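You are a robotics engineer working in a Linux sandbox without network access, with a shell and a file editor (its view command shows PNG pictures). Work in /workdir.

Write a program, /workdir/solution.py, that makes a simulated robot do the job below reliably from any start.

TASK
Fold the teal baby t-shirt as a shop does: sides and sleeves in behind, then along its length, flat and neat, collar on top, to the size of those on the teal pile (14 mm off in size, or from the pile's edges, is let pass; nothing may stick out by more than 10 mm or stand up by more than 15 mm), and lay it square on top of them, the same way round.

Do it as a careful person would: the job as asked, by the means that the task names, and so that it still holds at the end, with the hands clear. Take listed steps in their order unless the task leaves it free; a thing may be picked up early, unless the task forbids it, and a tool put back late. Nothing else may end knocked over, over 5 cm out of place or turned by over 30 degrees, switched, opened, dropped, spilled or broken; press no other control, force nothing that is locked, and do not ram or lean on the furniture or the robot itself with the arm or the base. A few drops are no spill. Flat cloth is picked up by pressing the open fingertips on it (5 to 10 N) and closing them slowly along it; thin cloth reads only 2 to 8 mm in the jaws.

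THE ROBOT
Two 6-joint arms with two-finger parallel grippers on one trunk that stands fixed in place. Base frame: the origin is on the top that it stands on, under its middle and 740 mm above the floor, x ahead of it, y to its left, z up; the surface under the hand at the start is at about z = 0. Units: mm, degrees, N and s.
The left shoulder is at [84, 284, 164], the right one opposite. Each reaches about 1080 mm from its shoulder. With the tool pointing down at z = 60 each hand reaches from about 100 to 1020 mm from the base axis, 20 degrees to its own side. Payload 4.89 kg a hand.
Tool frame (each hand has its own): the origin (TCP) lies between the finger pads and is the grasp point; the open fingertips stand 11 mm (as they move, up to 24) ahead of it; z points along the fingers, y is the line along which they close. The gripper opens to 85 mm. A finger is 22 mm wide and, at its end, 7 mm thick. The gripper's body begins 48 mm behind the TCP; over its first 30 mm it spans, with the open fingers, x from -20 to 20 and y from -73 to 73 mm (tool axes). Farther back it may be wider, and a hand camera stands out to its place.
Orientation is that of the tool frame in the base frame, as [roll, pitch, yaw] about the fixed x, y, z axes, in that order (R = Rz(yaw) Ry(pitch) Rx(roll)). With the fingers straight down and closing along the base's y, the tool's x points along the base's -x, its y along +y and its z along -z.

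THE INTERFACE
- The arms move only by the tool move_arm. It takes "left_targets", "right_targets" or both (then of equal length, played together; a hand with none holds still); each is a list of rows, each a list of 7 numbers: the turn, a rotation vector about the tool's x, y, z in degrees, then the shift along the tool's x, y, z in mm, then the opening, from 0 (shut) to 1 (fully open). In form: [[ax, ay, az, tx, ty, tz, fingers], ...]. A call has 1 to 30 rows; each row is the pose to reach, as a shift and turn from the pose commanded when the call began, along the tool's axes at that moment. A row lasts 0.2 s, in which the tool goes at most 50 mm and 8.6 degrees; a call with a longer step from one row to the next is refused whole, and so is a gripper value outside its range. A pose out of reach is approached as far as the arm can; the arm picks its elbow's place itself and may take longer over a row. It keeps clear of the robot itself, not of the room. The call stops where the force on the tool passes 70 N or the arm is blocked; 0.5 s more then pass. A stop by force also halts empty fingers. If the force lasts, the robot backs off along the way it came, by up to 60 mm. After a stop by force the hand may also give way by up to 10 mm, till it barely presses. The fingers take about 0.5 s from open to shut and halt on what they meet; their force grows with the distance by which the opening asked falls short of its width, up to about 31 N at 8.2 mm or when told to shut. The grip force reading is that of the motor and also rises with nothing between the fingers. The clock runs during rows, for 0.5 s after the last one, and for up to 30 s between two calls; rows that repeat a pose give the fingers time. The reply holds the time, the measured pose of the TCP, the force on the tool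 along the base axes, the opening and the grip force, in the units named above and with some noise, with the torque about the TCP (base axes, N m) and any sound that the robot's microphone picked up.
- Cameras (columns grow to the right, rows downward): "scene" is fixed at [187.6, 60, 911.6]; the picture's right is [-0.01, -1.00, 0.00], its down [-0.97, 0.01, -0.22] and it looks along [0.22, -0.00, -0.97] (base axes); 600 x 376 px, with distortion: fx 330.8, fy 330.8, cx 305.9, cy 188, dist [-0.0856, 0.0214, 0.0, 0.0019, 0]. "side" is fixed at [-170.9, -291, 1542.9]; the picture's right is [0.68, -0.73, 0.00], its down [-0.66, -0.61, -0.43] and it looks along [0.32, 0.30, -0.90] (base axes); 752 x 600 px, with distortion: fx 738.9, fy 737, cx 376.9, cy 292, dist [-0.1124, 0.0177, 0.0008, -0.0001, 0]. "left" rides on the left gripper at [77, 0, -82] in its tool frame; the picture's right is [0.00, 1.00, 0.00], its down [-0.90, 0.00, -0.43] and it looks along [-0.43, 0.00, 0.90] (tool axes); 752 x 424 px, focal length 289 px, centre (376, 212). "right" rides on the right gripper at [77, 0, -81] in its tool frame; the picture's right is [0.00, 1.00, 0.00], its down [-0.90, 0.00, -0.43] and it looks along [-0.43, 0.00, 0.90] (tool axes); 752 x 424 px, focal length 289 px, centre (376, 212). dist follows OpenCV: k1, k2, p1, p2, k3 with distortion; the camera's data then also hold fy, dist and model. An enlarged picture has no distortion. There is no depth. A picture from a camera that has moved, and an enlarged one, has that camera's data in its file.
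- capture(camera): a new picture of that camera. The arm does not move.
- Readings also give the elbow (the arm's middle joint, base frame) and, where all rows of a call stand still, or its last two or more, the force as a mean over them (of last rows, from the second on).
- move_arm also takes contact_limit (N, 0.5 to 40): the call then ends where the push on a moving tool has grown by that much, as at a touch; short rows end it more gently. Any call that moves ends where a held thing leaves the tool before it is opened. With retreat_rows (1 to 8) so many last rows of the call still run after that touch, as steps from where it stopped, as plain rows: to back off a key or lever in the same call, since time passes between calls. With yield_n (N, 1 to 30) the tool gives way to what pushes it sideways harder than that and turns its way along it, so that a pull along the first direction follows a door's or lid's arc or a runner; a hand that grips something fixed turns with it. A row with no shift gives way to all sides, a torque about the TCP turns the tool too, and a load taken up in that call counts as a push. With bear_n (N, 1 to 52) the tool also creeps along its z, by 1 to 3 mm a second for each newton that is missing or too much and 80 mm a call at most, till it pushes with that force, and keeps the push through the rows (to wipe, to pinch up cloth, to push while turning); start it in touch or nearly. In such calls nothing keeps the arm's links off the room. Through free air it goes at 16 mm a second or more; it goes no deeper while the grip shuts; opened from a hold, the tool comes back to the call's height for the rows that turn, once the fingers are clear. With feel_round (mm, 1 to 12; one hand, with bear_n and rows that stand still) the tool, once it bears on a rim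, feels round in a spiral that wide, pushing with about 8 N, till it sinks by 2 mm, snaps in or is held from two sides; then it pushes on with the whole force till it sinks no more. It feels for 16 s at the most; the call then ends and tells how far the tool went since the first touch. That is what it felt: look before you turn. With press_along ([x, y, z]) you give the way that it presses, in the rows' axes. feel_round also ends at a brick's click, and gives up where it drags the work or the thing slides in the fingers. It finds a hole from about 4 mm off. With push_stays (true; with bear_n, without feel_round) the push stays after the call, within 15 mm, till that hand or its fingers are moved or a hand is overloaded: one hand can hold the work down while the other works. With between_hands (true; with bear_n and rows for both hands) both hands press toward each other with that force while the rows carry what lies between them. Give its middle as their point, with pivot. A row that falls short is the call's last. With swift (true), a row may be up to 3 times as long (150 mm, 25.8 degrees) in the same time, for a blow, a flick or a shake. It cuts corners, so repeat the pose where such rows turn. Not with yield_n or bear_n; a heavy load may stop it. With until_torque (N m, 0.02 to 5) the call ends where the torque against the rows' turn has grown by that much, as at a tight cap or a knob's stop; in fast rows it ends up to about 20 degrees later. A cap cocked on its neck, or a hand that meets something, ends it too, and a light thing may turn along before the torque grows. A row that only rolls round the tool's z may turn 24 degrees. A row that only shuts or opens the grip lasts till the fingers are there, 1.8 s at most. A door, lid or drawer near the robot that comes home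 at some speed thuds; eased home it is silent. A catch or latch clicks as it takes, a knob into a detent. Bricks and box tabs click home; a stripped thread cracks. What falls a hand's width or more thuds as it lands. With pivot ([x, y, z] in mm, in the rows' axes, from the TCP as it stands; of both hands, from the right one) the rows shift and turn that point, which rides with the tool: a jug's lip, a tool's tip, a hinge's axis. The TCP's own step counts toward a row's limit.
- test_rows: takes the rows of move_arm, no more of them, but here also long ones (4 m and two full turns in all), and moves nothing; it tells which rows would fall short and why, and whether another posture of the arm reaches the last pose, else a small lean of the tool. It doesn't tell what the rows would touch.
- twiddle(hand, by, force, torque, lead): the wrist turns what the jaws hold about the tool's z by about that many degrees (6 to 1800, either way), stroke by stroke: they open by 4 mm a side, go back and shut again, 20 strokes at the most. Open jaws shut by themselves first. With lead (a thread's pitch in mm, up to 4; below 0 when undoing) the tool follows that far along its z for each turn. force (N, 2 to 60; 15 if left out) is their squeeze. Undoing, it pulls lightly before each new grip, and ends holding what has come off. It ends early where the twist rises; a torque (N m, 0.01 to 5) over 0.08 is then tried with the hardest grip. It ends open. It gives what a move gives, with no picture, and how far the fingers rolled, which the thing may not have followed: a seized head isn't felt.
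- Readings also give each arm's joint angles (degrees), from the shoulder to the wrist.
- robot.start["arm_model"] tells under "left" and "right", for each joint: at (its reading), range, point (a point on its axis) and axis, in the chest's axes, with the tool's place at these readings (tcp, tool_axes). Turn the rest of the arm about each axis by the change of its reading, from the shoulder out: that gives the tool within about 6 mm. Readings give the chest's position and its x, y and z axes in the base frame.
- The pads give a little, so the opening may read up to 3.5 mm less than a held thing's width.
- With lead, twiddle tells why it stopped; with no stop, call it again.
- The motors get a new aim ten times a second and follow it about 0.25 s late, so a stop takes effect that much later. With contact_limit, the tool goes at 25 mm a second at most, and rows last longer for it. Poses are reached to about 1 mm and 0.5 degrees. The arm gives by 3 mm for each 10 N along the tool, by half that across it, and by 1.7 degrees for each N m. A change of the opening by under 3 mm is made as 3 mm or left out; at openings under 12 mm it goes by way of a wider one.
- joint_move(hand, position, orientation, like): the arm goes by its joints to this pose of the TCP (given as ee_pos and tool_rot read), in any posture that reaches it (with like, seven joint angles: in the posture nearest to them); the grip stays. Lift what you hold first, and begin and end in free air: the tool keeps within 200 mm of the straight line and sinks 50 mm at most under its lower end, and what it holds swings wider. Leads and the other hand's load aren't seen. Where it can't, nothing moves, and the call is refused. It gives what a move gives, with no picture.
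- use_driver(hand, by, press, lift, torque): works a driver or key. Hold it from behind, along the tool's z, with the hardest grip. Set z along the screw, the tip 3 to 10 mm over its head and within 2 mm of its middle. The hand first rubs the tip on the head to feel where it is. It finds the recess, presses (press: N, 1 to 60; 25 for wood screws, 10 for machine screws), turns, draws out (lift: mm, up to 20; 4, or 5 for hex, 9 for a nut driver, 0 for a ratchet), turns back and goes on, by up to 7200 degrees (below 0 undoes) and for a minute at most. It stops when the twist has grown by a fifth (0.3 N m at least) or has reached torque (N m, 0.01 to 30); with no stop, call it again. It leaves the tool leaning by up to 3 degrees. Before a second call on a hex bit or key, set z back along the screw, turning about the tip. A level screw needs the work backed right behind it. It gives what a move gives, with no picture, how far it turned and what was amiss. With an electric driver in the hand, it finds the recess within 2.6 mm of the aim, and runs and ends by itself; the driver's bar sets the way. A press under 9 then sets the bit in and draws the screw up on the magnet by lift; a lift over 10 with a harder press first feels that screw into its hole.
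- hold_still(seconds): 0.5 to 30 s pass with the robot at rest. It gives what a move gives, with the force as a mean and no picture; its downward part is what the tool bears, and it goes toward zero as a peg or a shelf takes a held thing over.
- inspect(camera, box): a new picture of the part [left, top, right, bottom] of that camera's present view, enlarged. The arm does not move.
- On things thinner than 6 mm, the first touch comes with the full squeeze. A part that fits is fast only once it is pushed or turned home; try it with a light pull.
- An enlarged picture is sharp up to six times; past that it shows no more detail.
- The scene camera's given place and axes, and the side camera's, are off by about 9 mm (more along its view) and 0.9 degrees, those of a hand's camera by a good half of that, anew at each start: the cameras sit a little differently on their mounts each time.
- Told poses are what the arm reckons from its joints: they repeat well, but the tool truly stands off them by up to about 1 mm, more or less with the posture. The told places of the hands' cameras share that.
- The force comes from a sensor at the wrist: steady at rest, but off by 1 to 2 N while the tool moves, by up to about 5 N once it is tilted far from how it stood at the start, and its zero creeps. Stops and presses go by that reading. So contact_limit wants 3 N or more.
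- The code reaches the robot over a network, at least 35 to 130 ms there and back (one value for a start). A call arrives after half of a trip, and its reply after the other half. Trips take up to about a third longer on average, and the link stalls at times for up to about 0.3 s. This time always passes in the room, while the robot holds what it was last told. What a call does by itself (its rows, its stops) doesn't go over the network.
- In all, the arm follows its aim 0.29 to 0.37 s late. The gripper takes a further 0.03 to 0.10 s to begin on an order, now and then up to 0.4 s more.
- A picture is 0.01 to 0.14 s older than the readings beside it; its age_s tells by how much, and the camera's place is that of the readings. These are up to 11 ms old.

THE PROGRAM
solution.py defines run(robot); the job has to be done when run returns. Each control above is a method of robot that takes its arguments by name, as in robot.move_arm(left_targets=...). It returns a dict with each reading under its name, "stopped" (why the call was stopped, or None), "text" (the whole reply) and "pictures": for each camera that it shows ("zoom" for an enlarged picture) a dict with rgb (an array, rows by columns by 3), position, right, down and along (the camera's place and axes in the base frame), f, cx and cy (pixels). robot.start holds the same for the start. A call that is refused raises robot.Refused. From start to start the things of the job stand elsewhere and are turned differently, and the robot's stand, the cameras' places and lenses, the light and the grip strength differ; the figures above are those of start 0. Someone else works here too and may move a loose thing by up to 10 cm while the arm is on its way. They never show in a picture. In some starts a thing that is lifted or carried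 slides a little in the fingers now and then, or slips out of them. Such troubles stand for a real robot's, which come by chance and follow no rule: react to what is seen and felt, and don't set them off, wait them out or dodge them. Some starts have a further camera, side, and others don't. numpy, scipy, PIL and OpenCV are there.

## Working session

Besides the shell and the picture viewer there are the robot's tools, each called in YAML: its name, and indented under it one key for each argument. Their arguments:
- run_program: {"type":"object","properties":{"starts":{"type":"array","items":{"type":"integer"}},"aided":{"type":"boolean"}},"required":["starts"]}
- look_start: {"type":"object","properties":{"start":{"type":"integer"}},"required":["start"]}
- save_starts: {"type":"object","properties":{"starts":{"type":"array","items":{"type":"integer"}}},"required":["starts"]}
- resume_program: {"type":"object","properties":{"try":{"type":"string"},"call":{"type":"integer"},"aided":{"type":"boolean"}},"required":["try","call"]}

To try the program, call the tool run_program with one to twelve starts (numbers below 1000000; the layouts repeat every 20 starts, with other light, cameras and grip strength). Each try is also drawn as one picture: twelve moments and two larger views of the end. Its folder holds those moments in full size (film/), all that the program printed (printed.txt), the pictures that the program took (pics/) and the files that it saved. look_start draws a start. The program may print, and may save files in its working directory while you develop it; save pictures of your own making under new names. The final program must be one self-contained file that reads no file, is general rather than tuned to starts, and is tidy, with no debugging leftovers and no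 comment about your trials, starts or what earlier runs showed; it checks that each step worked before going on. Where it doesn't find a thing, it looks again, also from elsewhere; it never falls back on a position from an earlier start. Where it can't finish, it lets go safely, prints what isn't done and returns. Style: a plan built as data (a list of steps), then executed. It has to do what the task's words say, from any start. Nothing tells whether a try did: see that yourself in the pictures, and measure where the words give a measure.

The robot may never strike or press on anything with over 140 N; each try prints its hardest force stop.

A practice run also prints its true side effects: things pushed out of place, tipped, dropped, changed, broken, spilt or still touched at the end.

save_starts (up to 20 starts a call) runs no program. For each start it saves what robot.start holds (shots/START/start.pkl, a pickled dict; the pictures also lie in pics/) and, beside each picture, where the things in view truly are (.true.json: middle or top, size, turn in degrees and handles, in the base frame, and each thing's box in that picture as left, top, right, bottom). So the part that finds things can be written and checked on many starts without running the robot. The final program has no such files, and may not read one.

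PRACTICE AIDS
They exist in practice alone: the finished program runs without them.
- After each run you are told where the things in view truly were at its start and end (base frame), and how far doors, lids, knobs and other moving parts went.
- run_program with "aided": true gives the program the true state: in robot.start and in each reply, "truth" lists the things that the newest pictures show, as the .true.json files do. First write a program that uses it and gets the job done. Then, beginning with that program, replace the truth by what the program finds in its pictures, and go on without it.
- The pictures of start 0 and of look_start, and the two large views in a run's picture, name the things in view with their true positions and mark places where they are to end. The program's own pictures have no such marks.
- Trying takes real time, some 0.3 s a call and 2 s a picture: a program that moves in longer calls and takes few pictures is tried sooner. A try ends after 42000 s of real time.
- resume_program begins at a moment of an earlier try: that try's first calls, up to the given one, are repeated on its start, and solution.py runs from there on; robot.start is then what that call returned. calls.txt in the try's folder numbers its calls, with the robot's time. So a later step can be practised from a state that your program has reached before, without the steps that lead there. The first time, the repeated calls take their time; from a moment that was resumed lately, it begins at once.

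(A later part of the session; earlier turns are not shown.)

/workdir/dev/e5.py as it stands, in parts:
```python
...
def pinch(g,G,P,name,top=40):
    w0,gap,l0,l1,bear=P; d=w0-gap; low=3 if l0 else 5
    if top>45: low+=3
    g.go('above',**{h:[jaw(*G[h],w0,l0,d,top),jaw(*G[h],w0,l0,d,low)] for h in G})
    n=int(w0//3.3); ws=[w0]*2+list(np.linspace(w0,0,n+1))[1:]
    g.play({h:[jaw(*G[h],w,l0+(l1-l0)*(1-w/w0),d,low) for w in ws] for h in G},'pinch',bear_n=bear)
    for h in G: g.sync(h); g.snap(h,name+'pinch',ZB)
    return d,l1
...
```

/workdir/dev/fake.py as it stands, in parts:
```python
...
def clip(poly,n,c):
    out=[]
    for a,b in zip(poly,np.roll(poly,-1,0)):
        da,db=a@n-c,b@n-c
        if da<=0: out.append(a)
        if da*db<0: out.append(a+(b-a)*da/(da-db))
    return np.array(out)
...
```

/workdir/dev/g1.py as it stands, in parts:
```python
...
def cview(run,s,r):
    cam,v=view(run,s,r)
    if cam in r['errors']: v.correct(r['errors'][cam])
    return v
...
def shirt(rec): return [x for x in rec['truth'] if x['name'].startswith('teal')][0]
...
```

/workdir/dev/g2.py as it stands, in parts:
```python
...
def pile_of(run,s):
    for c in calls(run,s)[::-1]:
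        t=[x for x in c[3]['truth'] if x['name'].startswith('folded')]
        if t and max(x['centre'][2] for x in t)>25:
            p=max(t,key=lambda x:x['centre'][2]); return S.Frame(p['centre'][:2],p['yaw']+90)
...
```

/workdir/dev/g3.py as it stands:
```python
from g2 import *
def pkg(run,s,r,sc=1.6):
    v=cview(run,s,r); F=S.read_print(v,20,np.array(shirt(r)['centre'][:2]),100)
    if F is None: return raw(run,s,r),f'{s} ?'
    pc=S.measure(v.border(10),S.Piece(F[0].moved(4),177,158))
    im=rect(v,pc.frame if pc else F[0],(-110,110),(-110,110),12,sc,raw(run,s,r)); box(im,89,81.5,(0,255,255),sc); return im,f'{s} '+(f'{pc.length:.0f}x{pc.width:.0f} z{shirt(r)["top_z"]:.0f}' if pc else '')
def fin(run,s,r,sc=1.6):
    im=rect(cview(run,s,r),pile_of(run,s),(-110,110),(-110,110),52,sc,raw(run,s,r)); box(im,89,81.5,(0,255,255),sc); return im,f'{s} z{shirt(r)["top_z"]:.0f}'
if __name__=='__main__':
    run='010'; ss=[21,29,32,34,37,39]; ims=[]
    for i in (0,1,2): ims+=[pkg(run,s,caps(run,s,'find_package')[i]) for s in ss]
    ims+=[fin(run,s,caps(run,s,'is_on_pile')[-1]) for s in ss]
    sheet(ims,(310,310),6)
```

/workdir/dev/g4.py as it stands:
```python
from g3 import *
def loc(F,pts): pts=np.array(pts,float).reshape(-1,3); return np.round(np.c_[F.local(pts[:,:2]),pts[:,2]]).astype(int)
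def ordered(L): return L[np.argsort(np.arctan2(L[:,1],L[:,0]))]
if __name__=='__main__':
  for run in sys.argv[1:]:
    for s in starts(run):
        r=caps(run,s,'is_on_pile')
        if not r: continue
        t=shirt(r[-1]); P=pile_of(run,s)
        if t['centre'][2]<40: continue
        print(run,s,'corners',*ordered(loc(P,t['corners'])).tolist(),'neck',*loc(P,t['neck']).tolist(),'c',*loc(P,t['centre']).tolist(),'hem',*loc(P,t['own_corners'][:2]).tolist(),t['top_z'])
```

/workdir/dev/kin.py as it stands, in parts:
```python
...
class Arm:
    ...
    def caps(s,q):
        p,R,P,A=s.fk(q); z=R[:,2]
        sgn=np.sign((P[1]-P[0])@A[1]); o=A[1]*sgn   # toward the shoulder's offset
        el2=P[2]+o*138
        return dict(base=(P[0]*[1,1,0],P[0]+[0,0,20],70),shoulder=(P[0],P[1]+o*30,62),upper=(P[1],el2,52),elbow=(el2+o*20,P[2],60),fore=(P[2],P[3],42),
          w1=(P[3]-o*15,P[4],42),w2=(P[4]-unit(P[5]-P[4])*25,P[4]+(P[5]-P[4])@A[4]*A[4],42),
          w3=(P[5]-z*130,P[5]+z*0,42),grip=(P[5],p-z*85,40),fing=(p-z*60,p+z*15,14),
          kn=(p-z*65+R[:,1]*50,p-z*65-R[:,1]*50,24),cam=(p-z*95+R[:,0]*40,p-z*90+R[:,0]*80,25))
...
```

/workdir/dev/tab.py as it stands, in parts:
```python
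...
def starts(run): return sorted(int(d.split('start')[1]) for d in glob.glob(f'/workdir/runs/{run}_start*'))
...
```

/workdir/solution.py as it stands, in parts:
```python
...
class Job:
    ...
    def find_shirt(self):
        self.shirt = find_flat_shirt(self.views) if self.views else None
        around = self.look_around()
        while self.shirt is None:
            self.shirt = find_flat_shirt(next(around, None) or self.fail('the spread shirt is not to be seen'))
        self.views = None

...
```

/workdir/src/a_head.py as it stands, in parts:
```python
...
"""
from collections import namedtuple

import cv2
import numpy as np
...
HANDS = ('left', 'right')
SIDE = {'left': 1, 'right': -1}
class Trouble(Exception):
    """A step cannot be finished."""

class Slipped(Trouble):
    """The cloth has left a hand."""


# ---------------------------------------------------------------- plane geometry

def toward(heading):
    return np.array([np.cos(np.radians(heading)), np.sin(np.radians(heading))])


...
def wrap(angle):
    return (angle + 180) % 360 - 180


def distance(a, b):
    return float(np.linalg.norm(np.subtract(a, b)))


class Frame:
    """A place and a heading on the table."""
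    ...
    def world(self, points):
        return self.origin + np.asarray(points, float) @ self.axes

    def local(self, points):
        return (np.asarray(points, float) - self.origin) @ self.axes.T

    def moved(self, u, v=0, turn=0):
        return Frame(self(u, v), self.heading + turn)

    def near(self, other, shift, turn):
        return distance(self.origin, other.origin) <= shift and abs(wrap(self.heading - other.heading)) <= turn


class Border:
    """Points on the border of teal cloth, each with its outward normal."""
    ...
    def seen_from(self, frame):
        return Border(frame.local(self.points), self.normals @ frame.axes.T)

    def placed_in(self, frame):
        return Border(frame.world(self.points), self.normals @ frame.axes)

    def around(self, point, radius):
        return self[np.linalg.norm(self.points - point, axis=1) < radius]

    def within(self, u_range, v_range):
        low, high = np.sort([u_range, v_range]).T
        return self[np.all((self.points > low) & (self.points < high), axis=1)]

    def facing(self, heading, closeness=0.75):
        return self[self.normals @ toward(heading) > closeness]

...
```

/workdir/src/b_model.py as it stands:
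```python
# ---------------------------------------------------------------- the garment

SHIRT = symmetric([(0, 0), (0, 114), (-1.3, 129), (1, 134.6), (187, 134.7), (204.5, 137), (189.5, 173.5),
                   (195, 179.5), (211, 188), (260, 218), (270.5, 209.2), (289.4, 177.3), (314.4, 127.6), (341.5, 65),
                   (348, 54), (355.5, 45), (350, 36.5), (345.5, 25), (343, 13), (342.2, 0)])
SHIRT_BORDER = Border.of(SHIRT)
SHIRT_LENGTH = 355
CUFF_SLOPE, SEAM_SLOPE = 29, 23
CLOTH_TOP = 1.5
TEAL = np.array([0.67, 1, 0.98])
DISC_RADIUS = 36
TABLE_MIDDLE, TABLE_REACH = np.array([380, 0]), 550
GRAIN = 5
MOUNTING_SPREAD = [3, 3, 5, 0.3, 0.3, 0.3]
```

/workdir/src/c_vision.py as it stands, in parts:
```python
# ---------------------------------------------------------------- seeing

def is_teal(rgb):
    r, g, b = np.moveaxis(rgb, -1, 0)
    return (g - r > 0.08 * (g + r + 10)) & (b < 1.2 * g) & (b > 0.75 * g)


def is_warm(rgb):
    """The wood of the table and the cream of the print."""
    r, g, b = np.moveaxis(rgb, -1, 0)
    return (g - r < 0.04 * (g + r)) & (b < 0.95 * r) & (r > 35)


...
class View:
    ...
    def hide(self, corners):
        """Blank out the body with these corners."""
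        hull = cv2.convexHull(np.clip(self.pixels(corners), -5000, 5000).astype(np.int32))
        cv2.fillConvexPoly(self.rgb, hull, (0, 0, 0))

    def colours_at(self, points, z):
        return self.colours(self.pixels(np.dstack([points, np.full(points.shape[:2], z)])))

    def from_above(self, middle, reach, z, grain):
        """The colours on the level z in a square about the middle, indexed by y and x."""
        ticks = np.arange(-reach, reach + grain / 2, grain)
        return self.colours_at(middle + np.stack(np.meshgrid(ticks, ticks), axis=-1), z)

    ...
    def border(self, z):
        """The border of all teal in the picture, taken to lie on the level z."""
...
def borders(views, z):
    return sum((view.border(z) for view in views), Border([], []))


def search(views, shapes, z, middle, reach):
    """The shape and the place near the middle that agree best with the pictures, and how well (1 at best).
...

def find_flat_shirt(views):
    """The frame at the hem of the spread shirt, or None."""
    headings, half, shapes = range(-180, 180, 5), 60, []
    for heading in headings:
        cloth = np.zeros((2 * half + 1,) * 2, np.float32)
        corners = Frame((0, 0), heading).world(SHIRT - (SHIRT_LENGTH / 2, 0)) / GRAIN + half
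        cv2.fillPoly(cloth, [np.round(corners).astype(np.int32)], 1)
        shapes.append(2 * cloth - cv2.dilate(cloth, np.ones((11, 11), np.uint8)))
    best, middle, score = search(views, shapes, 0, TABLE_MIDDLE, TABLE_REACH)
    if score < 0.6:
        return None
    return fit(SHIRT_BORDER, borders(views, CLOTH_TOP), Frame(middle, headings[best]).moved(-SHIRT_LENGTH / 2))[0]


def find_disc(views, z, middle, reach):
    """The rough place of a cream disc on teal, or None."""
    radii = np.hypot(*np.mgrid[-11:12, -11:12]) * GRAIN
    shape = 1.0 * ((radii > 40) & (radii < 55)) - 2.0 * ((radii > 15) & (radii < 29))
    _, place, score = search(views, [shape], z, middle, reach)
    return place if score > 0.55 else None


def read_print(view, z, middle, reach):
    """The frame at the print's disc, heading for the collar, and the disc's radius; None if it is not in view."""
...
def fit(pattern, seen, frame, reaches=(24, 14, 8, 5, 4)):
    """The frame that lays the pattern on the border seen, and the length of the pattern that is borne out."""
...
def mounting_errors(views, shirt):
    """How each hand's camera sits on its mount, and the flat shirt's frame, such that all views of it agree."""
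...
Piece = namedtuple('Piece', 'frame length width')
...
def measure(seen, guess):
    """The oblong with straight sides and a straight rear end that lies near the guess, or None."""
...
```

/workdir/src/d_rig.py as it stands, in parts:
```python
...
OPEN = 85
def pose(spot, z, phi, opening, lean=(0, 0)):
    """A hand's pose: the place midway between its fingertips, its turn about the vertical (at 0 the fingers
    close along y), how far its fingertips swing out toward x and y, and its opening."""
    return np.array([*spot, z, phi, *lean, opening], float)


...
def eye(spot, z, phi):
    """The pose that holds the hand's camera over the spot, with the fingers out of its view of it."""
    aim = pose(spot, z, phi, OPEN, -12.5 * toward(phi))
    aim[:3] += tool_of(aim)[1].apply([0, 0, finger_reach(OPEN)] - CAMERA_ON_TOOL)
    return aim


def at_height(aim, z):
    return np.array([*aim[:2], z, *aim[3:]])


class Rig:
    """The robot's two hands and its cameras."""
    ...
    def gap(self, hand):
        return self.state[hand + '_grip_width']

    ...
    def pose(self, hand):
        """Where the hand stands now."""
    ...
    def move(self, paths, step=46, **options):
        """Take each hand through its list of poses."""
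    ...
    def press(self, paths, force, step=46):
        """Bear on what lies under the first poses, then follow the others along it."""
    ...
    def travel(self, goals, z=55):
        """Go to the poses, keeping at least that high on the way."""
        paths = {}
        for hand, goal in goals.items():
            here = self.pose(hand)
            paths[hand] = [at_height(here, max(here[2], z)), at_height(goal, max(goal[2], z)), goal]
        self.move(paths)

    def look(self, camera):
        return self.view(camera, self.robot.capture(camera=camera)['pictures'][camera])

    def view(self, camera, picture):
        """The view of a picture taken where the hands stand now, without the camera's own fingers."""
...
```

View /workdir/view/a.png

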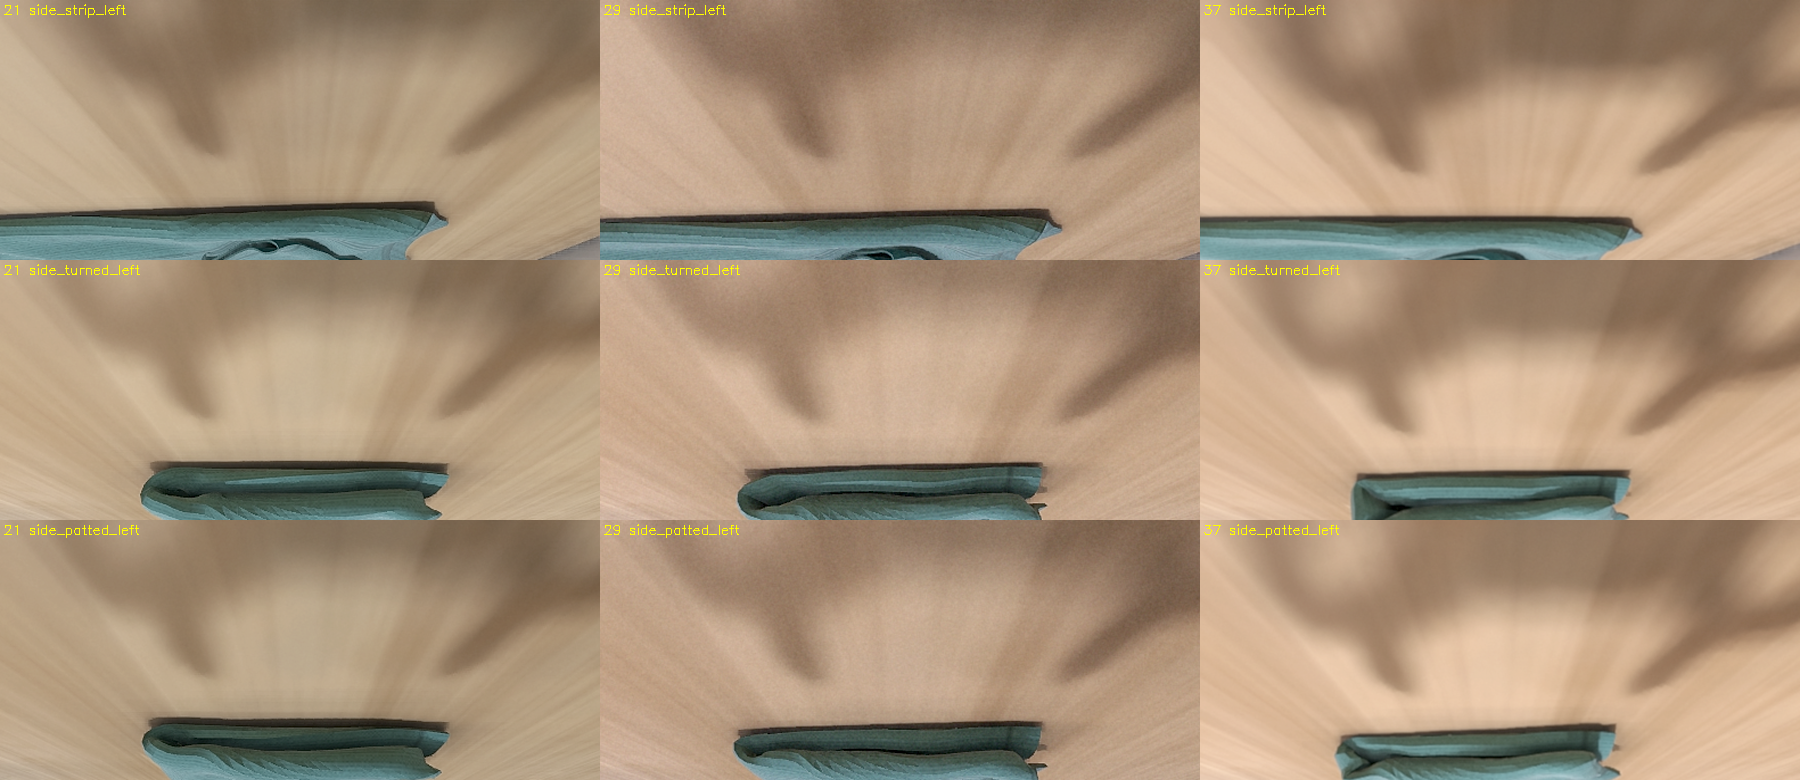

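```bash
cd /workdir/dev; cat keys.py | head -20; cat > /tmp/q.py <<'E'
import sys; sys.path.insert(0,'/workdir/dev')
from g4 import *
def area(view,border,level,margin):
    inner,outer=(view.colours_at((border.points+s*margin*border.normals)[None],level)[0] for s in (-1,1))
    return np.mean(S.is_teal(inner)),np.mean(S.is_warm(outer)),np.mean(S.is_warm(inner)),np.mean(S.is_teal(outer))
def f(x): return '/'.join('%2.0f'%(min(99,100*v)) for v in x)
for s in starts('010'):
    o=[]
    for src,i,tag,lev,m in (('side_is_in',1,'halve.take',3,10),('find_package',-1,'lay_on_pile.take',8,10)):
        rs=caps('010',s,src); 
        if not rs or not caps('010',s,tag): continue
        b0=cview('010',s,rs[i]).border(lev)
        for r in caps('010',s,tag)[:2]:
            v=cview('010',s,r); h=r['file'].split('_')[-1][:-4]; tcp=np.array(r[h+'_ee_pos'][:2])
            b=b0.around(tcp,70); 
            worst=min(max(area(v,S.Border(b.points+20*S.toward(a),b.normals),lev,m)[2:]) for a in range(0,360,45))
            o.append(f'{len(b):3d} '+f(area(v,b,lev,m))+' w%2.0f'%(100*worst))
    print(s,' | '.join(o))
for s in starts('010'):
    rs=caps('010',s,'over')
    if not rs: continue
    P=pile_of('010',s); r0=caps('010',s,'find_pile')[-1]; a=S.read_print(cview('010',s,r0),40,P.origin,100)
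    b=S.read_print(cview('010',s,rs[0]),40,P.origin,130)
    r=caps('010',s,'is_on_pile')[-1]; c=S.read_print(cview('010',s,r),60,P.origin,100)
    r=caps('010',s,'find_package')[-1]; v=cview('010',s,r); d=S.read_print(v,20,np.array(shirt(r)['centre'][:2]),100); pc=S.measure(v.border(8),S.Piece(d[0].moved(4),175,160))
    g=lambda x,P=P:x and (np.round(P.local(x[0].origin),1).tolist(),round(S.wrap(x[0].heading-P.heading),1),round(x[1],1))
    print(s,g(a),g(b),'| end',g(c),'table',g(d,pc.frame))
E
python /tmp/q.py
```

```text
KEYS={0: [187.6, 60.0, 911.6], 1: [78.2, 120.5, 910.9], 2: [99.6, 126.4, 898.3], 3: [285.2, 62.6, 918.9], 4: [116.1, 76.3, 911.0], 5: [62.6, 96.4, 860.6], 6: [134.9, 4.8, 871.4], 7: [172.7, 120.1, 874.9], 8: [113.3, 64.1, 900.5], 9: [166.5, 154.7, 896.5], 10: [61.9, 115.0, 854.3], 11: [138.3, 181.3, 916.6], 12: [207.4, 153.9, 910.7], 13: [82.3, 154.7, 895.9], 14: [18.7, 100.2, 850.6], 15: [193.8, 147.1, 909.0], 16: [191.9, 63.1, 891.5], 17: [33.2, 160.2, 838.5], 18: [172.7, 126.5, 890.8], 19: [220.6, 152.4, 902.8], 35: [267.8, 176.7, 911.7], 55: [129.7, -39.1, 891.8], 75: [179.1, 243.4, 889.3], 95: [135.0, 209.1, 894.7], 115: [311.7, 115.6, 914.9], 135: [88.6, 151.9, 866.1], 155: [144.8, 199.7, 914.5], 175: [182.0, 112.1, 936.6], 195: [232.9, 131.4, 914.8], 215: [339.4, 21.0, 946.8], 235: [171.7, 129.9, 916.8]}
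def which(robot):
    p=np.array(robot.start['pictures']['scene']['position'])
    return min(KEYS,key=lambda k:np.linalg.norm(p-KEYS[k]))
20 163 98/94/ 0/ 0 w41 | 147 99/94/ 0/ 0 w37 | 233 81/60/ 0/ 3 w 8
21 163 99/94/ 0/ 0 w39 | 150 99/91/ 0/ 0 w35 | 250 98/56/ 0/ 0 w16 | 192 78/62/ 1/ 0 w21
23 165 99/90/ 0/ 0 w38 | 145 99/90/ 0/ 0 w30 | 253 73/68/ 0/ 2 w16 | 216 99/62/ 0/ 0 w23
24 169 90/95/ 0/ 0 w36 | 152 99/91/ 0/ 0 w39 | 252 80/57/ 0/ 0 w18
25 168 99/89/ 0/ 0 w38 | 151 98/94/ 0/ 0 w41 | 223 82/57/ 6/ 0 w14
29 169 99/88/ 0/ 0 w37 | 154 99/90/ 0/ 0 w29 | 245 83/56/ 0/ 3 w19 | 225 85/59/ 0/ 1 w21
30 163 99/91/ 0/ 0 w39 | 146 99/90/ 0/ 0 w34 | 251 90/56/ 0/11 w21 | 203 86/54/ 0/ 0 w19
31 164 99/90/ 0/ 0 w40 | 148 99/91/ 0/ 0 w39 | 238 88/65/ 0/ 0 w21 | 224 94/56/ 0/11 w25
32 162 99/89/ 0/ 0 w36 | 148 93/95/ 0/ 0 w41 | 236 87/65/ 0/ 4 w14 | 199 83/58/ 0/ 0 w28
34 167 91/93/ 0/ 0 w37 | 153 99/89/ 0/ 0 w31 | 263 87/55/ 0/ 0 w14 | 214 87/51/ 0/ 1 w21
37 161 96/94/ 0/ 0 w40 | 145 99/83/ 0/ 0 w26 | 245 87/58/ 2/ 6 w20 | 216 72/66/ 0/ 0 w14
39 168 99/93/ 0/ 0 w38 | 151 99/88/ 0/ 0 w29 | 240 97/63/ 0/ 0 w22 | 219 78/60/ 3/ 6 w22
21 ([-8.4, 7.4], -0.9, np.float64(36.6)) ([-7.0, 8.7], 13.9, np.float64(36.7)) | end ([-10.0, 6.8], -1.5, np.float64(35.8)) table ([-4.6, 6.6], -0.4, np.float64(34.9))
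29 ([-8.5, 7.1], -0.8, np.float64(36.7)) ([-8.7, 9.9], 58.2, np.float64(36.6)) | end ([-3.7, 0.6], -1.3, np.float64(35.8)) table ([-5.6, -1.2], -0.2, np.float64(34.6))
31 None None | end None table ([-5.2, -3.0], -2.0, np.float64(34.4))
32 ([-10.0, 6.9], 0.5, np.float64(36.7)) ([-8.0, 9.0], 12.0, np.float64(36.7)) | end ([-4.1, 3.3], -3.1, np.float64(35.4)) table ([-0.9, 0.5], 0.2, np.float64(34.8))
34 ([-8.9, 6.3], 1.3, np.float64(36.8)) ([-8.2, 8.1], -0.2, np.float64(36.6)) | end ([-8.4, 4.9], 2.0, np.float64(35.5)) table ([-4.6, 2.4], 2.0, np.float64(35.4))
37 ([-8.7, 6.7], 0.2, np.float64(36.7)) ([-6.9, 6.8], 32.5, np.float64(36.4)) | end ([-8.6, 0.7], -0.1, np.float64(35.2)) table ([-5.7, 0.6], -0.6, np.float64(34.6))
39 ([-9.9, 5.7], 0.5, np.float64(36.5)) ([-8.8, 7.5], 77.6, np.float64(36.6)) | end ([-11.0, -0.3], 1.0, np.float64(35.9)) table ([-7.1, 1.2], 0.3, np.float64(34.9))
```

```bash
cd /workdir; cp -r src /workdir/dev/src_v10; python - <<'E'
import re
p='/workdir/src/a_head.py'; s=open(p).read()
s=s.replace('''class Slipped(Trouble):
    """The cloth has left a hand."""


''','')
s=s.replace("from collections import namedtuple\n","from collections import namedtuple\nfrom itertools import product\n")
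open(p,'w').write(s)
p='/workdir/src/b_model.py'; s=open(p).read()
s=s.replace('''CLOTH_TOP = 1.5
TEAL = np.array([0.67, 1, 0.98])
DISC_RADIUS = 36
TABLE_MIDDLE, TABLE_REACH = np.array([380, 0]), 550
GRAIN = 5
MOUNTING_SPREAD = [3, 3, 5, 0.3, 0.3, 0.3]
''','''CLOTH_TOP = 1.5
FOLD_LENGTH, FOLD_WIDTH, FOLD_TOP = 168, 155, 20
PILE_TOP = 2 * FOLD_TOP
TEAL = np.array([0.67, 1, 0.98])
DISC_RADIUS = 36.5

''')
open(p,'w').write(s)
p='/workdir/src/c_vision.py'; s=open(p).read()
s=s.replace('''# ---------------------------------------------------------------- seeing

''','''# ---------------------------------------------------------------- seeing

TABLE_MIDDLE, TABLE_REACH = np.array([380, 0]), 550
GRAIN = 5
MOUNTING_SPREAD = [3, 3, 5, 0.3, 0.3, 0.3]


''')
a=s.index('def find_flat_shirt'); b=s.index('def find_disc')
s=s[:a]+'''def find_shirt(views, foldings, headings, middle, reach):
    """Which sides of the shirt lie folded in (one of the foldings) and the frame at its hem; None if not in view."""
    def bounds(sides, folded):
        return [side * (folded if side in sides else SHIRT_LENGTH) for side in (-1, 1)]

    choices, half, shapes = list(product(foldings, headings)), 60, []
    for sides, heading in choices:
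        u, v = SHIRT_BORDER.points.T
        outline = np.column_stack([u - SHIRT_LENGTH / 2, np.clip(v, *bounds(sides, FOLD_WIDTH / 2))])
        cloth = np.zeros((2 * half + 1,) * 2, np.float32)
        cv2.fillPoly(cloth, [np.round(Frame((0, 0), heading).world(outline) / GRAIN + half).astype(np.int32)], 1)
        shapes.append(2 * cloth - cv2.dilate(cloth, np.ones((11, 11), np.uint8)))
    best, middle, score = search(views, shapes, 0, middle, reach)
    if score < 0.6:
        return None
    sides, heading = choices[best]
    unfolded = SHIRT_BORDER.within((-10, SHIRT_LENGTH + 10), bounds(sides, FOLD_WIDTH / 2 - 12))
    return sides, fit(unfolded, borders(views, CLOTH_TOP), Frame(middle, heading).moved(-SHIRT_LENGTH / 2))[0]


'''+s[b:]
s=s.replace('''    def from_above(self''','''    def share(self, is_colour, points, z):
        """The share of the points on the level z that show this colour."""
        return np.mean(is_colour(self.colours_at(points[None], z)))

    def belies(self, border, z):
        """Whether the cloth is seen not to end at this border."""
        inside, outside = (border.points + out * border.normals for out in (-10, 10))
        return self.share(is_warm, inside, z) > 0.25 or self.share(is_teal, outside, z) > 0.25

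    def from_above(self''')
open(p,'w').write(s)
E
cat > /workdir/src/e_job.py <<'E'
# ---------------------------------------------------------------- handling cloth

HELD = 1.0
SLIDE_FORCE, TURN_FORCE, PINCH_FORCE, PAT_FORCE = 4, 6, 7, 10

# A pinch: how wide the fingers stand, how far they lean to bear on both cloth and table, and how thick the cloth is.
Pinch = namedtuple('Pinch', 'span lean thickness')
ONE_LAYER, SHOULDER, PACKAGE = Pinch(27, 3, 2), Pinch(30, 4, 7), Pinch(46, 10, 14)


class Grip(namedtuple('Grip', 'edge outward phi pinch floor', defaults=[0])):
    """A hand's hold on the cloth: a point of its edge, the heading of the edge's normal, the hand's turn, the kind
    of pinch and the height of what the cloth lies on."""

    @classmethod
    def on(cls, frame, edge, outward, phi, *rest):
        return cls(frame.world(edge), frame.heading + outward, frame.heading + phi, *rest)

    @property
    def spot(self):
        """Where the inner finger stands; the outer one begins just off the edge."""
        return self.edge - (self.pinch.span - 2) * toward(self.outward)

    def jaws(self, opening, clearance, lean=None, out=0):
        """The pose with the inner finger that far out from its spot and the lowest fingertip that high."""
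        lean = self.pinch.lean if lean is None else lean
        cos, sin = toward(lean)
        return pose(self.spot + (out + cos * opening / 2) * toward(self.outward),
                    self.floor + clearance + (opening / 2 + 7) * sin, self.phi, opening, -lean * toward(self.outward))

    def widened(self):
        return self._replace(pinch=self.pinch._replace(span=self.pinch.span + 4))

    def mirrored(self, line):
        """The same hold after a fold over the u axis of the line's frame."""
        u, v = line.local(self.edge)
        swing = wrap(2 * (line.heading + 90 - self.outward))
        return self._replace(edge=line(u, -v), outward=self.outward + swing + 180, phi=self.phi + swing)


def take(rig, grips, border, level):
    """Pinch the cloth's edges, once each hand's camera has shown its border still there; gives the holds as taken."""
    grips, empty = dict(grips), list(grips)
    rig.travel({hand: grip.jaws(grip.pinch.span, 55) for hand, grip in grips.items()})
    for _ in range(3):
        if any(rig.look(hand).belies(border.around(grips[hand].spot, 70), level) for hand in empty):
            raise Trouble('the cloth is not where it was seen')
        spans = {hand: grips[hand].pinch.span for hand in empty}
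        rig.move({hand: [grips[hand].jaws(span, z) for z in (25, 2 + grips[hand].pinch.thickness / 3)]
                  for hand, span in spans.items()})
        closing = np.linspace(1, 0, int(min(spans.values()) / 3.3) + 1)
        rig.press({hand: [grips[hand].jaws(span * f, 0) for f in closing] for hand, span in spans.items()}, PINCH_FORCE)
        empty = [hand for hand in empty if rig.gap(hand) < HELD]
        if not empty:
            return grips
        rig.move({hand: [grips[hand].jaws(0, 6), grips[hand].jaws(spans[hand], 12), grips[hand].jaws(spans[hand], 55)]
                  for hand in empty})
        grips.update({hand: grips[hand].widened() for hand in empty})
    raise Trouble('the fingers do not catch the cloth')


def both_hold(rig):
    return all(rig.gap(hand) > HELD / 2 for hand in HANDS)


# Where a held edge goes: over which line, to what height and with what lean of the hand.
Landing = namedtuple('Landing', 'line height lean')


def fold(rig, grips, landings, sweep):
    """Carry each held edge in an arc over its line, lay it down and draw the fingers off it.

    The sweep lists the opening, and how far out and up the fingers then are.
    """
    arcs, exits = {}, {}
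    rows = int(max(abs(landings[hand].line.local(grip.spot)[1]) for hand, grip in grips.items()) / 11) + 1
    for hand, grip in grips.items():
        line, height, lean = landings[hand]
        landed = grip.mirrored(line)
        start, end = grip.jaws(0, 2), landed.jaws(0, height, lean)
        arcs[hand] = []
        for f in np.linspace(0, 1, rows + 1)[1:]:
            aim = start + (end - start) * f
            aim[:2] = grip.spot + (landed.spot - grip.spot) * (1 - np.cos(np.pi * f)) / 2
            aim[2] += 0.4 * distance(grip.spot, landed.spot) * np.sin(np.pi * f)
            arcs[hand].append(aim)
        exits[hand] = [landed.jaws(opening, height + up, lean, out - opening * toward(lean)[0])
                       for opening, out, up in sweep]
    rig.move({hand: arc[:2] for hand, arc in arcs.items()})
    if not both_hold(rig):
        rig.move({hand: [grip.jaws(0, 8)] for hand, grip in grips.items()})
        raise Trouble('the cloth did not come up with both hands')
    rig.move({hand: arc[2:] + exits[hand] for hand, arc in arcs.items()})


def pat(rig, frame, spots, floor=0):
    """Press the folded shirt flat with both hands, at each spot and its mirror image."""
    for u, v in spots:
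        aims = {hand: pose(frame(u, v * side), floor + 12, frame.heading - 90 * side, 24) for hand, side in SIDE.items()}
        above = {hand: at_height(aim, floor + 42) for hand, aim in aims.items()}
        rig.travel(above, floor + 42)
        rig.move({hand: [aim] for hand, aim in aims.items()}, 15)
        rig.press({hand: [aim] for hand, aim in aims.items()}, PAT_FORCE)
        rig.move({hand: [aim] for hand, aim in above.items()}, 20)


class Load:
    """The folded shirt, held by both hands at its collar end."""

    DRAG = 6
    CARRYING, HANGING, LYING, SPLAY = np.array([(25, 28), (38, 32), (8, 10), (0, 5)])

    def __init__(self, rig, grips, piece):
        self.rig, self.wide = rig, PACKAGE.span + 6
        self.spots = {hand: piece.frame.local(grip.spot) for hand, grip in grips.items()}
        self.hang = np.mean([u for u, _ in self.spots.values()]) + piece.length / 2

    def go(self, frame, stations, step):
        """A station: how far the hands are ahead of the fold's place in the frame, their height, lean and opening."""
        self.rig.move({hand: [pose(frame.world(self.spots[hand] + (ahead - self.hang + opening / 2, 0)), z,
                                   frame.heading - 90 * side, opening, -(lean + side * self.SPLAY) @ frame.axes)
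                              for ahead, z, lean, opening in stations] for hand, side in SIDE.items()}, step)

    def lift(self, frame, floor, clear_of):
        hang = self.hang
        self.go(frame, [(hang - 10, floor + 45, (0, 0), 0), (hang - 45, floor + 110, (0, 0), 0),
                        (hang - 65, clear_of + hang + 40, (8, 0), 0)], 30)

    def bring(self, frame, top):
        self.go(frame, [(70, top + self.hang + 40, self.CARRYING, 0)], 25)

    def lay(self, frame, top):
        """Set the fold down first, let the rest tip forward onto its place and open the hands."""
        hang, start, end = self.hang, self.HANGING, self.LYING
        tipping = [(hang * np.sin(tilt) - self.DRAG, top + (hang - 3) * np.cos(tilt), start + (end - start) * f, 0)
                   for tilt, f in zip(np.radians([0, 20, 40, 55, 68]), (0, 0.1, 0.4, 0.65, 0.85))]
        self.go(frame, [(-self.DRAG, top + hang + 20, start, 0), *tipping, (hang, top + 14, end, 0)], 20)
        opening = [(hang, top + 14 + gap / 14, end, gap) for gap in np.linspace(0, self.wide, 7)[1:]]
        self.go(frame, [*opening, (hang, top + 75, end, self.wide)], 30)


# ---------------------------------------------------------------- the job

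WORK = Frame((178, 40), 6)
TURNED = Frame((335, 25), 0)
PARKED = {'left': pose((330, 300), 200, -45, OPEN), 'right': pose((260, -220), 200, 90, OPEN)}
TOLERANCE = 14
HEM_TO_FOLD = 181
TURN_BACK = 8
PATS = [(-64, 60)]

# For each side and hand: how far from the shirt's middle the hand's line runs, the landing's height and its lean.
# The lines differ from the fold's own because a cuff lands long and a hem's corner springs back.
SIDE_LANDINGS = {1: {'left': (83.5, 7, 50), 'right': (71, 7, 50)}, -1: {'left': (88, 13, 50), 'right': (77, 7, 30)}}
SIDE_SWEEP = ((10, 2, 1), (20, 8, 1), (24, 20, 2), (24, 34, 8), (24, 34, 40))
SHOULDER_SWEEP = ((16, 12, 2), (26, 24, 2), (28, 40, 3), (28, 56, 4), (28, 50, 20), (28, 20, 32))


class Job:
    """The steps of the job, their checks, and what is known of the shirt and the pile."""

    def __init__(self, robot):
        self.rig = Rig(robot)
        self.fixed_cameras = [camera for camera in robot.start['pictures'] if camera not in HANDS]
        self.overview = [self.rig.view(camera, picture) for camera, picture in robot.start['pictures'].items()]
        self.view = None
        self.spot, self.floor = WORK(SHIRT_LENGTH / 2, 0), 0
        self.shirt, self.sides_in = None, ()
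        self.package = self.outline = self.print_to_middle = self.corners = None
        self.pile = self.pile_top = self.pile_spot = None
        self.calibrated = self.flattened = False

    # -------- looking

    def look_from_above(self, spot, z, hand='left', phi=None):
        other = HANDS[hand == 'left']
        self.rig.travel({hand: eye(spot, z, -90 * SIDE[hand] if phi is None else phi), other: PARKED[other]})
        return self.rig.look(hand)

    def look_over_pile(self, spot, z=280):
        base = self.rig.bases['right']
        return self.look_from_above(np.maximum(spot, base + (220, -30)), z, 'right')

    def overviews(self):
        """Sets of views of the whole table: the last one if it still holds, then new ones from other places."""
        if self.overview:
            yield self.overview
        for x, y in ((330, 360), (400, 200)):
            self.rig.travel({hand: eye((x, side * y), 340, -90 * side) for hand, side in SIDE.items()})
            self.overview = [self.rig.look(camera) for camera in (*HANDS, *self.fixed_cameras)]
            yield self.overview

    def forget_views(self, spot=None):
        """The cloth is about to move, or may have moved; it is next looked for at the spot."""
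        self.view = self.overview = None
        self.spot = self.spot if spot is None else spot

    def survey(self):
        """Note how the shirt lies, with a new look if it may have moved since the last one."""
        if self.view:
            return
        for hand, z in (('left', 300), ('right', 300), ('left', 340)):
            view = self.look_over_pile(self.spot, z - 20) if self.floor else self.look_from_above(self.spot, z, hand)
            if self.note_package(view) or self.note_shirt(view):
                self.view = view
                return
        raise Trouble('the shirt is not to be made out')

    def note_shirt(self, view):
        headings = self.shirt.heading + np.arange(-30, 31, 5)
        found = not self.floor and find_shirt([view], ((), (1,), (1, -1)), headings, self.spot, 200)
        if found:
            (self.sides_in, self.shirt), self.package = found, None
        return bool(found)

    def note_package(self, view):
        found = read_print(view, self.floor + FOLD_TOP, self.spot, 130)
        seen = view.border(self.floor + 8)
        outline = found and measure(seen, Piece(found[0].moved(4), FOLD_LENGTH, FOLD_WIDTH))
        if not outline:
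            return False
        if self.floor:
            # The pile's own edges may show round the shirt, so here the print tells where it lies.
            self.package = self.package._replace(frame=found[0].moved(*self.print_to_middle))
        else:
            self.corners = {hand: end_corner(seen, outline, side) for hand, side in SIDE.items()}
            self.package, self.print_to_middle = outline, found[0].local(outline.frame.origin)
        self.outline = outline
        return True

    def find_pile(self):
        """Note roughly where the pile is."""
        for views in self.overviews():
            if self.package:
                for view in views:
                    view.hide(np.array([(*self.package.frame(u, v), z)
                                        for u, v, z in product((-90, 90), (-90, 90), (0, FOLD_TOP))]))
            self.pile_spot = find_disc(views, PILE_TOP, TABLE_MIDDLE, TABLE_REACH)
            if self.pile_spot is not None:
                return
        raise Trouble('the pile is not to be seen')

    def measure_pile(self):
        """Note how the pile's top shirt lies and how high it is."""
        for _ in range(4):
            spot = self.pile_spot
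            view = self.look_over_pile(spot)
            found = read_print(view, PILE_TOP, spot, 130)
            if not found:
                self.find_pile()
                continue
            top = view.place[2] - (view.place[2] - PILE_TOP) * DISC_RADIUS / found[1]
            disc = (read_print(view, top, found[0].origin, 30) or found)[0]
            pile = measure(view.border(top - FOLD_TOP / 2), Piece(disc.moved(8, -7), FOLD_LENGTH, FOLD_WIDTH))
            self.pile_spot = disc.origin
            if pile and distance(disc.origin, spot) < 50:
                self.pile, self.pile_top = pile, top
                return
        raise Trouble('the pile is not to be made out')

    def pile_has_moved(self):
        ring = self.pile_spot + (DISC_RADIUS + 7) * toward(np.arange(0, 360, 5)).T
        return self.rig.look('left').share(is_warm, ring, self.pile_top) > 0.25

    # -------- checks

    def pile_is_found(self):
        return self.pile_spot is not None

    def shirt_is_placed(self):
        for views in self.overviews():
            found = find_shirt(views, [()], range(-180, 180, 5), TABLE_MIDDLE, TABLE_REACH)
            if found:
                self.shirt, self.view = found[1], views[0]
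                return self.shirt.near(WORK, 15, 4)
        raise Trouble('the spread shirt is not to be seen')

    def cameras_are_true(self):
        self.survey()
        return self.calibrated

    def side_is_in(self, side):
        self.survey()
        seen = self.view.border(3).seen_from(self.shirt)
        fold_line = seen.facing(90 * side).within((20, 320), (side * 50, side * 110))
        beyond = seen.within((-20, 350), (side * 110, side * 150))
        return side in self.sides_in and len(fold_line) > 150 and len(beyond) < 10

    def is_halved(self):
        self.survey()
        return self.package is not None

    def is_turned(self):
        return self.is_halved() and abs(wrap(self.package.frame.heading - TURNED.heading)) < 20

    def is_flat(self):
        return self.is_turned() and self.flattened

    def is_on_pile(self):
        return self.is_halved() and self.floor > 0 and self.package.frame.near(self.pile.frame, TOLERANCE - 2, 7)

    def hands_are_clear(self):
        return all(self.rig.pose(hand)[2] > 150 and self.rig.gap(hand) > 20 for hand in HANDS)

    def matches_pile(self):
        return max(abs(self.outline.length - self.pile.length), abs(self.outline.width - self.pile.width)) <= TOLERANCE

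    # -------- steps

    def place_shirt(self):
        """Slide the spread shirt under both hands to where both can reach all its corners."""
        start, rig = self.shirt, self.rig
        if abs(wrap(start.heading)) > 60:
            raise Trouble('the shirt lies turned too far')
        u = next((u for u in range(180, 290, 10)
                  if all(distance(start(u, 100 * side), rig.bases[hand]) > 295 for hand, side in SIDE.items())), 290)

        def hands(frame, z, v=100):
            return {hand: pose(frame(u, v * side), z, frame.heading - 90 * side, OPEN) for hand, side in SIDE.items()}

        self.forget_views()
        rig.travel(hands(start, 80))
        seen, support = fit(SHIRT_BORDER, borders([rig.look(hand) for hand in HANDS], CLOTH_TOP), start)
        if support < 200 or not seen.near(start, 30, 8):
            raise Trouble('the shirt is not where it was seen')
        low, there = hands(seen, 5), hands(WORK, 5, 101.5)
        rig.move({hand: [at_height(aim, 30), aim] for hand, aim in low.items()})
        rig.press({hand: [low[hand], there[hand]] for hand in HANDS}, SLIDE_FORCE, step=14)
        rig.move({hand: [at_height(aim, 130)] for hand, aim in there.items()})
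        self.overview = [rig.look(hand) for hand in HANDS]

    def true_cameras(self):
        """Find how each hand's camera sits on its mount, from views of the shirt from opposite sides."""
        views = {hand: [self.look_from_above(self.shirt(u, 0), z, hand, phi * SIDE[hand])
                        for u, z, phi in ((230, 290, 90), (175, 200, 0), (130, 290, -90))] for hand in HANDS[::-1]}
        errors, shirt = mounting_errors(views, self.shirt)
        for view in views['left'] + views['right']:
            if fit(SHIRT_BORDER, view.border(CLOTH_TOP), shirt, (2,))[1] < 150:
                raise Trouble('the views of the shirt do not agree')
        self.rig.camera_errors, self.shirt, self.view, self.calibrated = errors, shirt, views['left'][-1], True

    def fold_side(self, side):
        """Fold a side in, with the left hand at the cuff and the right hand at the hem's corner."""
        shirt = self.shirt
        grips = {'left': Grip.on(shirt, (258, side * 215), side * (90 + CUFF_SLOPE), side * CUFF_SLOPE, ONE_LAYER),
                 'right': Grip.on(shirt, (10, side * 135), side * 90, 180, ONE_LAYER)}
        landings = {hand: Landing(shirt.moved(0, side * v), height, lean)
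                    for hand, (v, height, lean) in SIDE_LANDINGS[side].items()}
        self.forget_views(shirt(SHIRT_LENGTH / 2, -15))
        fold(self.rig, take(self.rig, grips, SHIRT_BORDER.placed_in(shirt), CLOTH_TOP), landings, SIDE_SWEEP)

    def halve(self):
        """Fold the collar end over onto the hem, with a hand at each shoulder."""
        seen = self.view.border(3)
        strip = measure(seen, Piece(self.shirt.moved(SHIRT_LENGTH / 2), SHIRT_LENGTH, FOLD_WIDTH))
        if strip is None:
            raise Trouble('the shirt does not lie in a straight strip')
        grips = {hand: Grip.on(strip.frame, shoulder(seen, strip, side), side * SEAM_SLOPE, side * (SEAM_SLOPE - 90),
                               SHOULDER) for hand, side in SIDE.items()}
        landing = Landing(strip.frame.moved(HEM_TO_FOLD - strip.length / 2, 0, 90), 20, 0)
        self.forget_views(strip.frame(-SHIRT_LENGTH / 4, 0))
        fold(self.rig, take(self.rig, grips, seen, 3), dict.fromkeys(HANDS, landing), SHOULDER_SWEEP)

    def turn_round(self):
        """Turn the folded shirt on the table under the right hand, so that its collar points the pile's way."""
        start, rig = self.package.frame, self.rig
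        turn = (TURNED.heading - start.heading + 45) % 360 - 45
        low = pose(start.origin, 10, TURNED.heading + 90 - turn, 80)
        # The upper layers run ahead of the lowest; turning a little too far and back squares them again.
        past, there = (pose(TURNED.origin, 10, TURNED.heading + 90 + 0.04 * turn + extra, 80)
                       for extra in (TURN_BACK / 2, -TURN_BACK / 2))
        self.forget_views(TURNED.origin)
        rig.travel({'left': PARKED['left'], 'right': at_height(low, 30)})
        rig.move({'right': [low]}, 10)
        rig.press({'right': [low, past, past, there]}, TURN_FORCE)
        rig.move({'right': [pose(there[:2], 45, there[3], OPEN)]}, 15)

    def flatten(self):
        self.forget_views(self.package.frame.origin)
        pat(self.rig, self.package.frame, PATS)
        self.flattened = True

    def lay_on_pile(self):
        """Lift the folded shirt by its collar end, carry it hanging and lay it down on the pile."""
        frame, floor, rig = self.package.frame, self.floor, self.rig
        seen = self.view.border(floor + 8)
        if not floor:
            self.measure_pile()
        grips = {hand: Grip.on(frame, self.corners[hand], 0, -90 * side, PACKAGE, floor) for hand, side in SIDE.items()}
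        self.forget_views(frame.origin)
        load = Load(rig, take(rig, grips, seen, floor + 8), self.package)
        load.lift(frame, floor, self.pile_top)
        if both_hold(rig):
            load.bring(self.pile.frame, self.pile_top)
        if not both_hold(rig) or self.pile_has_moved():
            reason = 'the pile has been moved' if both_hold(rig) else 'the shirt has slipped out of a hand'
            self.spot, self.floor = TURNED.origin, 0
            load.bring(TURNED, self.pile_top)
            load.lay(TURNED, 0)
            raise Trouble(reason)
        self.spot, self.floor = self.pile.frame.origin, self.pile_top
        load.lay(self.pile.frame, self.pile_top)

    def clear_hands(self):
        self.rig.travel(PARKED)

    def let_go(self):
        """Open both hands where they are, lift them clear and draw them apart."""
        self.forget_views()
        here = {hand: self.rig.pose(hand) for hand in HANDS}
        apart = here['left'][:2] - here['right'][:2]
        apart *= max(260 / np.linalg.norm(apart) - 1, 0) / 2
        paths = {}
        for hand, aim in here.items():
            opening, z = max(aim[6], 30), max(aim[2], self.floor + 110)
            paths[hand] = [pose(aim[:2], aim[2] + 6, aim[3], opening, aim[4:6]),
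                           pose(aim[:2], z, aim[3], opening, aim[4:6]),
                           pose(aim[:2] + SIDE[hand] * apart, z, aim[3], opening)]
        try:
            self.rig.move(paths)
        except Trouble as trouble:
            print(f'The hands did not come clear: {trouble}')

E
cat >> /workdir/src/c_vision.py <<'E'

def shoulder(seen, strip, side):
    """The point of the shoulder seam by which to hold that side of the strip, in the strip's frame."""
    local, end = seen.seen_from(strip.frame), strip.length / 2
    flank = local.facing(90 * side).within((end - 67, end - 12), (side * 50, side * 110))
    if len(flank) > 15:
        v = side * max(abs(np.median(flank.points[:, 1])) - 9, 68)
        seam = local.facing(side * SEAM_SLOPE, 0.6).within((end - 47, end + 12), (v - 4, v + 4))
        if len(seam) > 1:
            return np.median(seam.points[:, 0]), v
    raise Trouble('a shoulder is not to be made out')


def end_corner(seen, package, side):
    """The point of the collar end by which to hold that side of the folded shirt, in its frame."""
    v, end = side * max(package.width / 2 - 15, 65), package.length / 2
    edge = seen.seen_from(package.frame).facing(0, 0.5).within((end - 35, end + 15), (side * 35, side * 95)).points
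    if len(edge) < 3:
        raise Trouble('a corner of the folded shirt is not to be made out')
    return np.median(edge[np.argsort(abs(edge[:, 1] - v))[:12], 0]), v

E
cat > /workdir/src/f_plan.py <<'E'

# ---------------------------------------------------------------- the plan

Step = namedtuple('Step', 'name act is_done arguments', defaults=[()])
PLAN = [
    Step('find the pile', Job.find_pile, Job.pile_is_found),
    Step('slide the shirt within reach of both hands', Job.place_shirt, Job.shirt_is_placed),
    Step('true the hand cameras', Job.true_cameras, Job.cameras_are_true),
    Step('fold the left side and sleeve in', Job.fold_side, Job.side_is_in, (1,)),
    Step('fold the right side and sleeve in', Job.fold_side, Job.side_is_in, (-1,)),
    Step('fold the shirt along its length', Job.halve, Job.is_halved),
    Step('turn it the same way round as the pile', Job.turn_round, Job.is_turned),
    Step('press it flat', Job.flatten, Job.is_flat),
    Step('lay it square on the pile', Job.lay_on_pile, Job.is_on_pile),
    Step('take the hands clear', Job.clear_hands, Job.hands_are_clear),
    Step('have it the size of the pile', None, Job.matches_pile),
]
ATTEMPTS = 3


def carry_out(job, step):
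    """Act until the step's check passes; gives None then, and otherwise what stood in the way."""
    reason = 'it does not come out right'
    for attempt in range(ATTEMPTS + 1):
        try:
            if step.is_done(job, *step.arguments):
                return None
            if step.act and attempt < ATTEMPTS:
                step.act(job, *step.arguments)
        except (Trouble, job.rig.robot.Refused) as trouble:
            reason = str(trouble)
            job.let_go()
    return reason


def run(robot):
    job = Job(robot)
    for index, step in enumerate(PLAN):
        reason = carry_out(job, step)
        if reason:
            job.let_go()
            print(f'Stopped: {reason}. Not done: ' + '; '.join(later.name for later in PLAN[index:]) + '.')
            return
    print('The shirt lies folded on the pile.')
E
cd /workdir/dev; cat dry.py | head -90; grep -n "strip\b\|measure" ../runs/010_start21/log.txt | head
```

```text
"""kinematic dry run: a fake robot that follows rows with IK and reports the least clearance of each call"""
import sys,numpy as np
from kin import *
from search1 import pair
from search4 import wall
from vis import start,frame,pile,things
def check(Q,wallx):
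    C={h:ARM[h].caps(Q[h]) for h in Q}; res=[pair(C['left'],C['right'])]
    for h in C:
        for a,x in C[h].items():
            if a=='base': continue
            for nm,y in (('pole',POLE),('chest',CH)): res.append((round(segd(x[0],x[1],y[0],y[1])-x[2]-y[2]),f'{h[0]}{a}-{nm}'))
            for e in x[:2]:
                res.append((round(wallx-e[0]-x[2]),h[0]+a+'-wall')); res.append((round(550-e[1]-x[2]),h[0]+a+'-lwall')); res.append((round(650+e[1]-x[2]),h[0]+a+'-rwall')); res.append((round(np.linalg.norm([max(0,wallx-150-e[0]),max(0,e[1]+430),max(0,e[2]-80)])-x[2]),h[0]+a+'-parcel'))
                if a!='fing': res.append((round(e[2]-x[2])+15,h[0]+a+'-table'))
                res.append((round(np.hypot(max(0,wallx-160-e[0]),max(0,535-e[2]))-x[2]),h[0]+a+'-shelf'))
        for a in ('w2','w3','grip','fing','kn','cam'):
            for b in ('base','shoulder','upper')+(('fore',) if a in('grip','kn','cam') else ()):
                x,y=C[h][a],C[h][b]; res.append((round(segd(x[0],x[1],y[0],y[1])-x[2]-y[2]),f'{h[0]}{a}-{b}'))
    return min(res)
class Dry:
    class Refused(Exception): pass
    def __init__(s,k):
        s.k=k; s.start=dict(start(k)); s.wall=wall(k); s.out=[]; s.t=0
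        s.pose={h:(np.array(s.start[h+'_ee_pos'],float),Rot.from_euler('xyz',s.start[h+'_tool_rot'],degrees=True).as_matrix()) for h in ARM}
        s.Q={h:np.array(s.start[h+'_joint angles'])[[0,1,3,4,5,6]] for h in ARM}; s.w={h:85. for h in ARM}
    def reply(s):
        r=dict(t=s.t,stopped=None,text='')
        for h in ARM:
            r.update({h+'_ee_pos':list(s.pose[h][0]),h+'_tool_rot':list(Rot.from_matrix(s.pose[h][1]).as_euler('xyz',degrees=True)),h+'_wrist_force':[0,0,0],h+'_grip_width':s.w[h],h+'_finger_force':0,h+'_joint angles':list(s.Q[h])})
        return r
    def move_arm(s,left_targets=None,right_targets=None,**kw):
        T={h:t for h,t in (('left',left_targets),('right',right_targets)) if t is not None}; p0=dict(s.pose); worst=(999,'')
        n=len(next(iter(T.values()))); assert n<=30
        for i in range(n):
            for h in T:
                r=T[h][i]; p=p0[h][0]+p0[h][1]@np.array(r[3:6]); R=p0[h][1]@Rot.from_rotvec(r[:3],degrees=True).as_matrix()
                dv=Rot.from_matrix(s.pose[h][1].T@R).as_rotvec(degrees=True)
                if np.linalg.norm(p-s.pose[h][0])>50 or np.linalg.norm(dv)>(24 if np.hypot(*dv[:2])<0.01 and np.linalg.norm(p-s.pose[h][0])<0.01 else 8.6) or not 0<=r[6]<=1: worst=min(worst,(-1000,f'{h} row too long {np.linalg.norm(p-s.pose[h][0]):.0f} {np.linalg.norm(dv):.1f}'))
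                q,ok=ARM[h].ik(p,R,s.Q[h]); s.pose[h]=(p,R); s.Q[h]=q; s.w[h]=r[6]*85
                if not ok: worst=min(worst,(-999,h+' unreachable'))
            if i%2==0 or i==n-1: worst=min(worst,check(s.Q,s.wall)+(f'{i+1}/{n}',))
        s.t+=0.2*n+0.5; s.out.append(worst); return s.reply()
123:<43 side_strip left> [{'centre': [355.0, 57.0, 7.0], 'top_z': 26.0, 'own_corners': [[184.0, 6.0, 11.0], [177.0, 84.0, 12.0], [439.0, 18.0, 5.0], [433.0, 115.0, 15.0]], 'lies_open': 0.57, 'neck': [515.0, 68.0, 2.0]}]
126:  -> measure (F(352.3,57.9,5.3), 353.8, 157.7)
156:  -> measure (F(253.6,50.8,-173.8), 175.4, 171.1)
180:  -> measure (F(335.6,19.9,-3.6), 175.7, 172.1)
218:  -> measure (F(335.4,20.5,-2.9), 176.2, 173.8)
225:  -> measure (F(296.2,-383.5,18.2), 167.9, 153.2)
265:  -> measure (F(295.4,-386.6,18.8), 173.6, 171.8)
268:end {rig: Rig, views: None, fixed_cameras: (scene), shirt: F(175.2,41.0,4.7), strip: (F(352.3,57.9,5.3), 353.8, 157.7), package: (F(335.4,20.5,-2.9), 176.2, 173.8), pile: F(296.2,-383.5,18.2), pile_top: 44.0, calibrated: True, folds: {1: 80.8, -1: 76.5}, pile_spot: [296.22, -383.46], seen: B1190, result: ((F(285.5,-381.0,17.5), 35.2), (F(295.4,-386.6,18.8), 173.6, 171.8))}
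```

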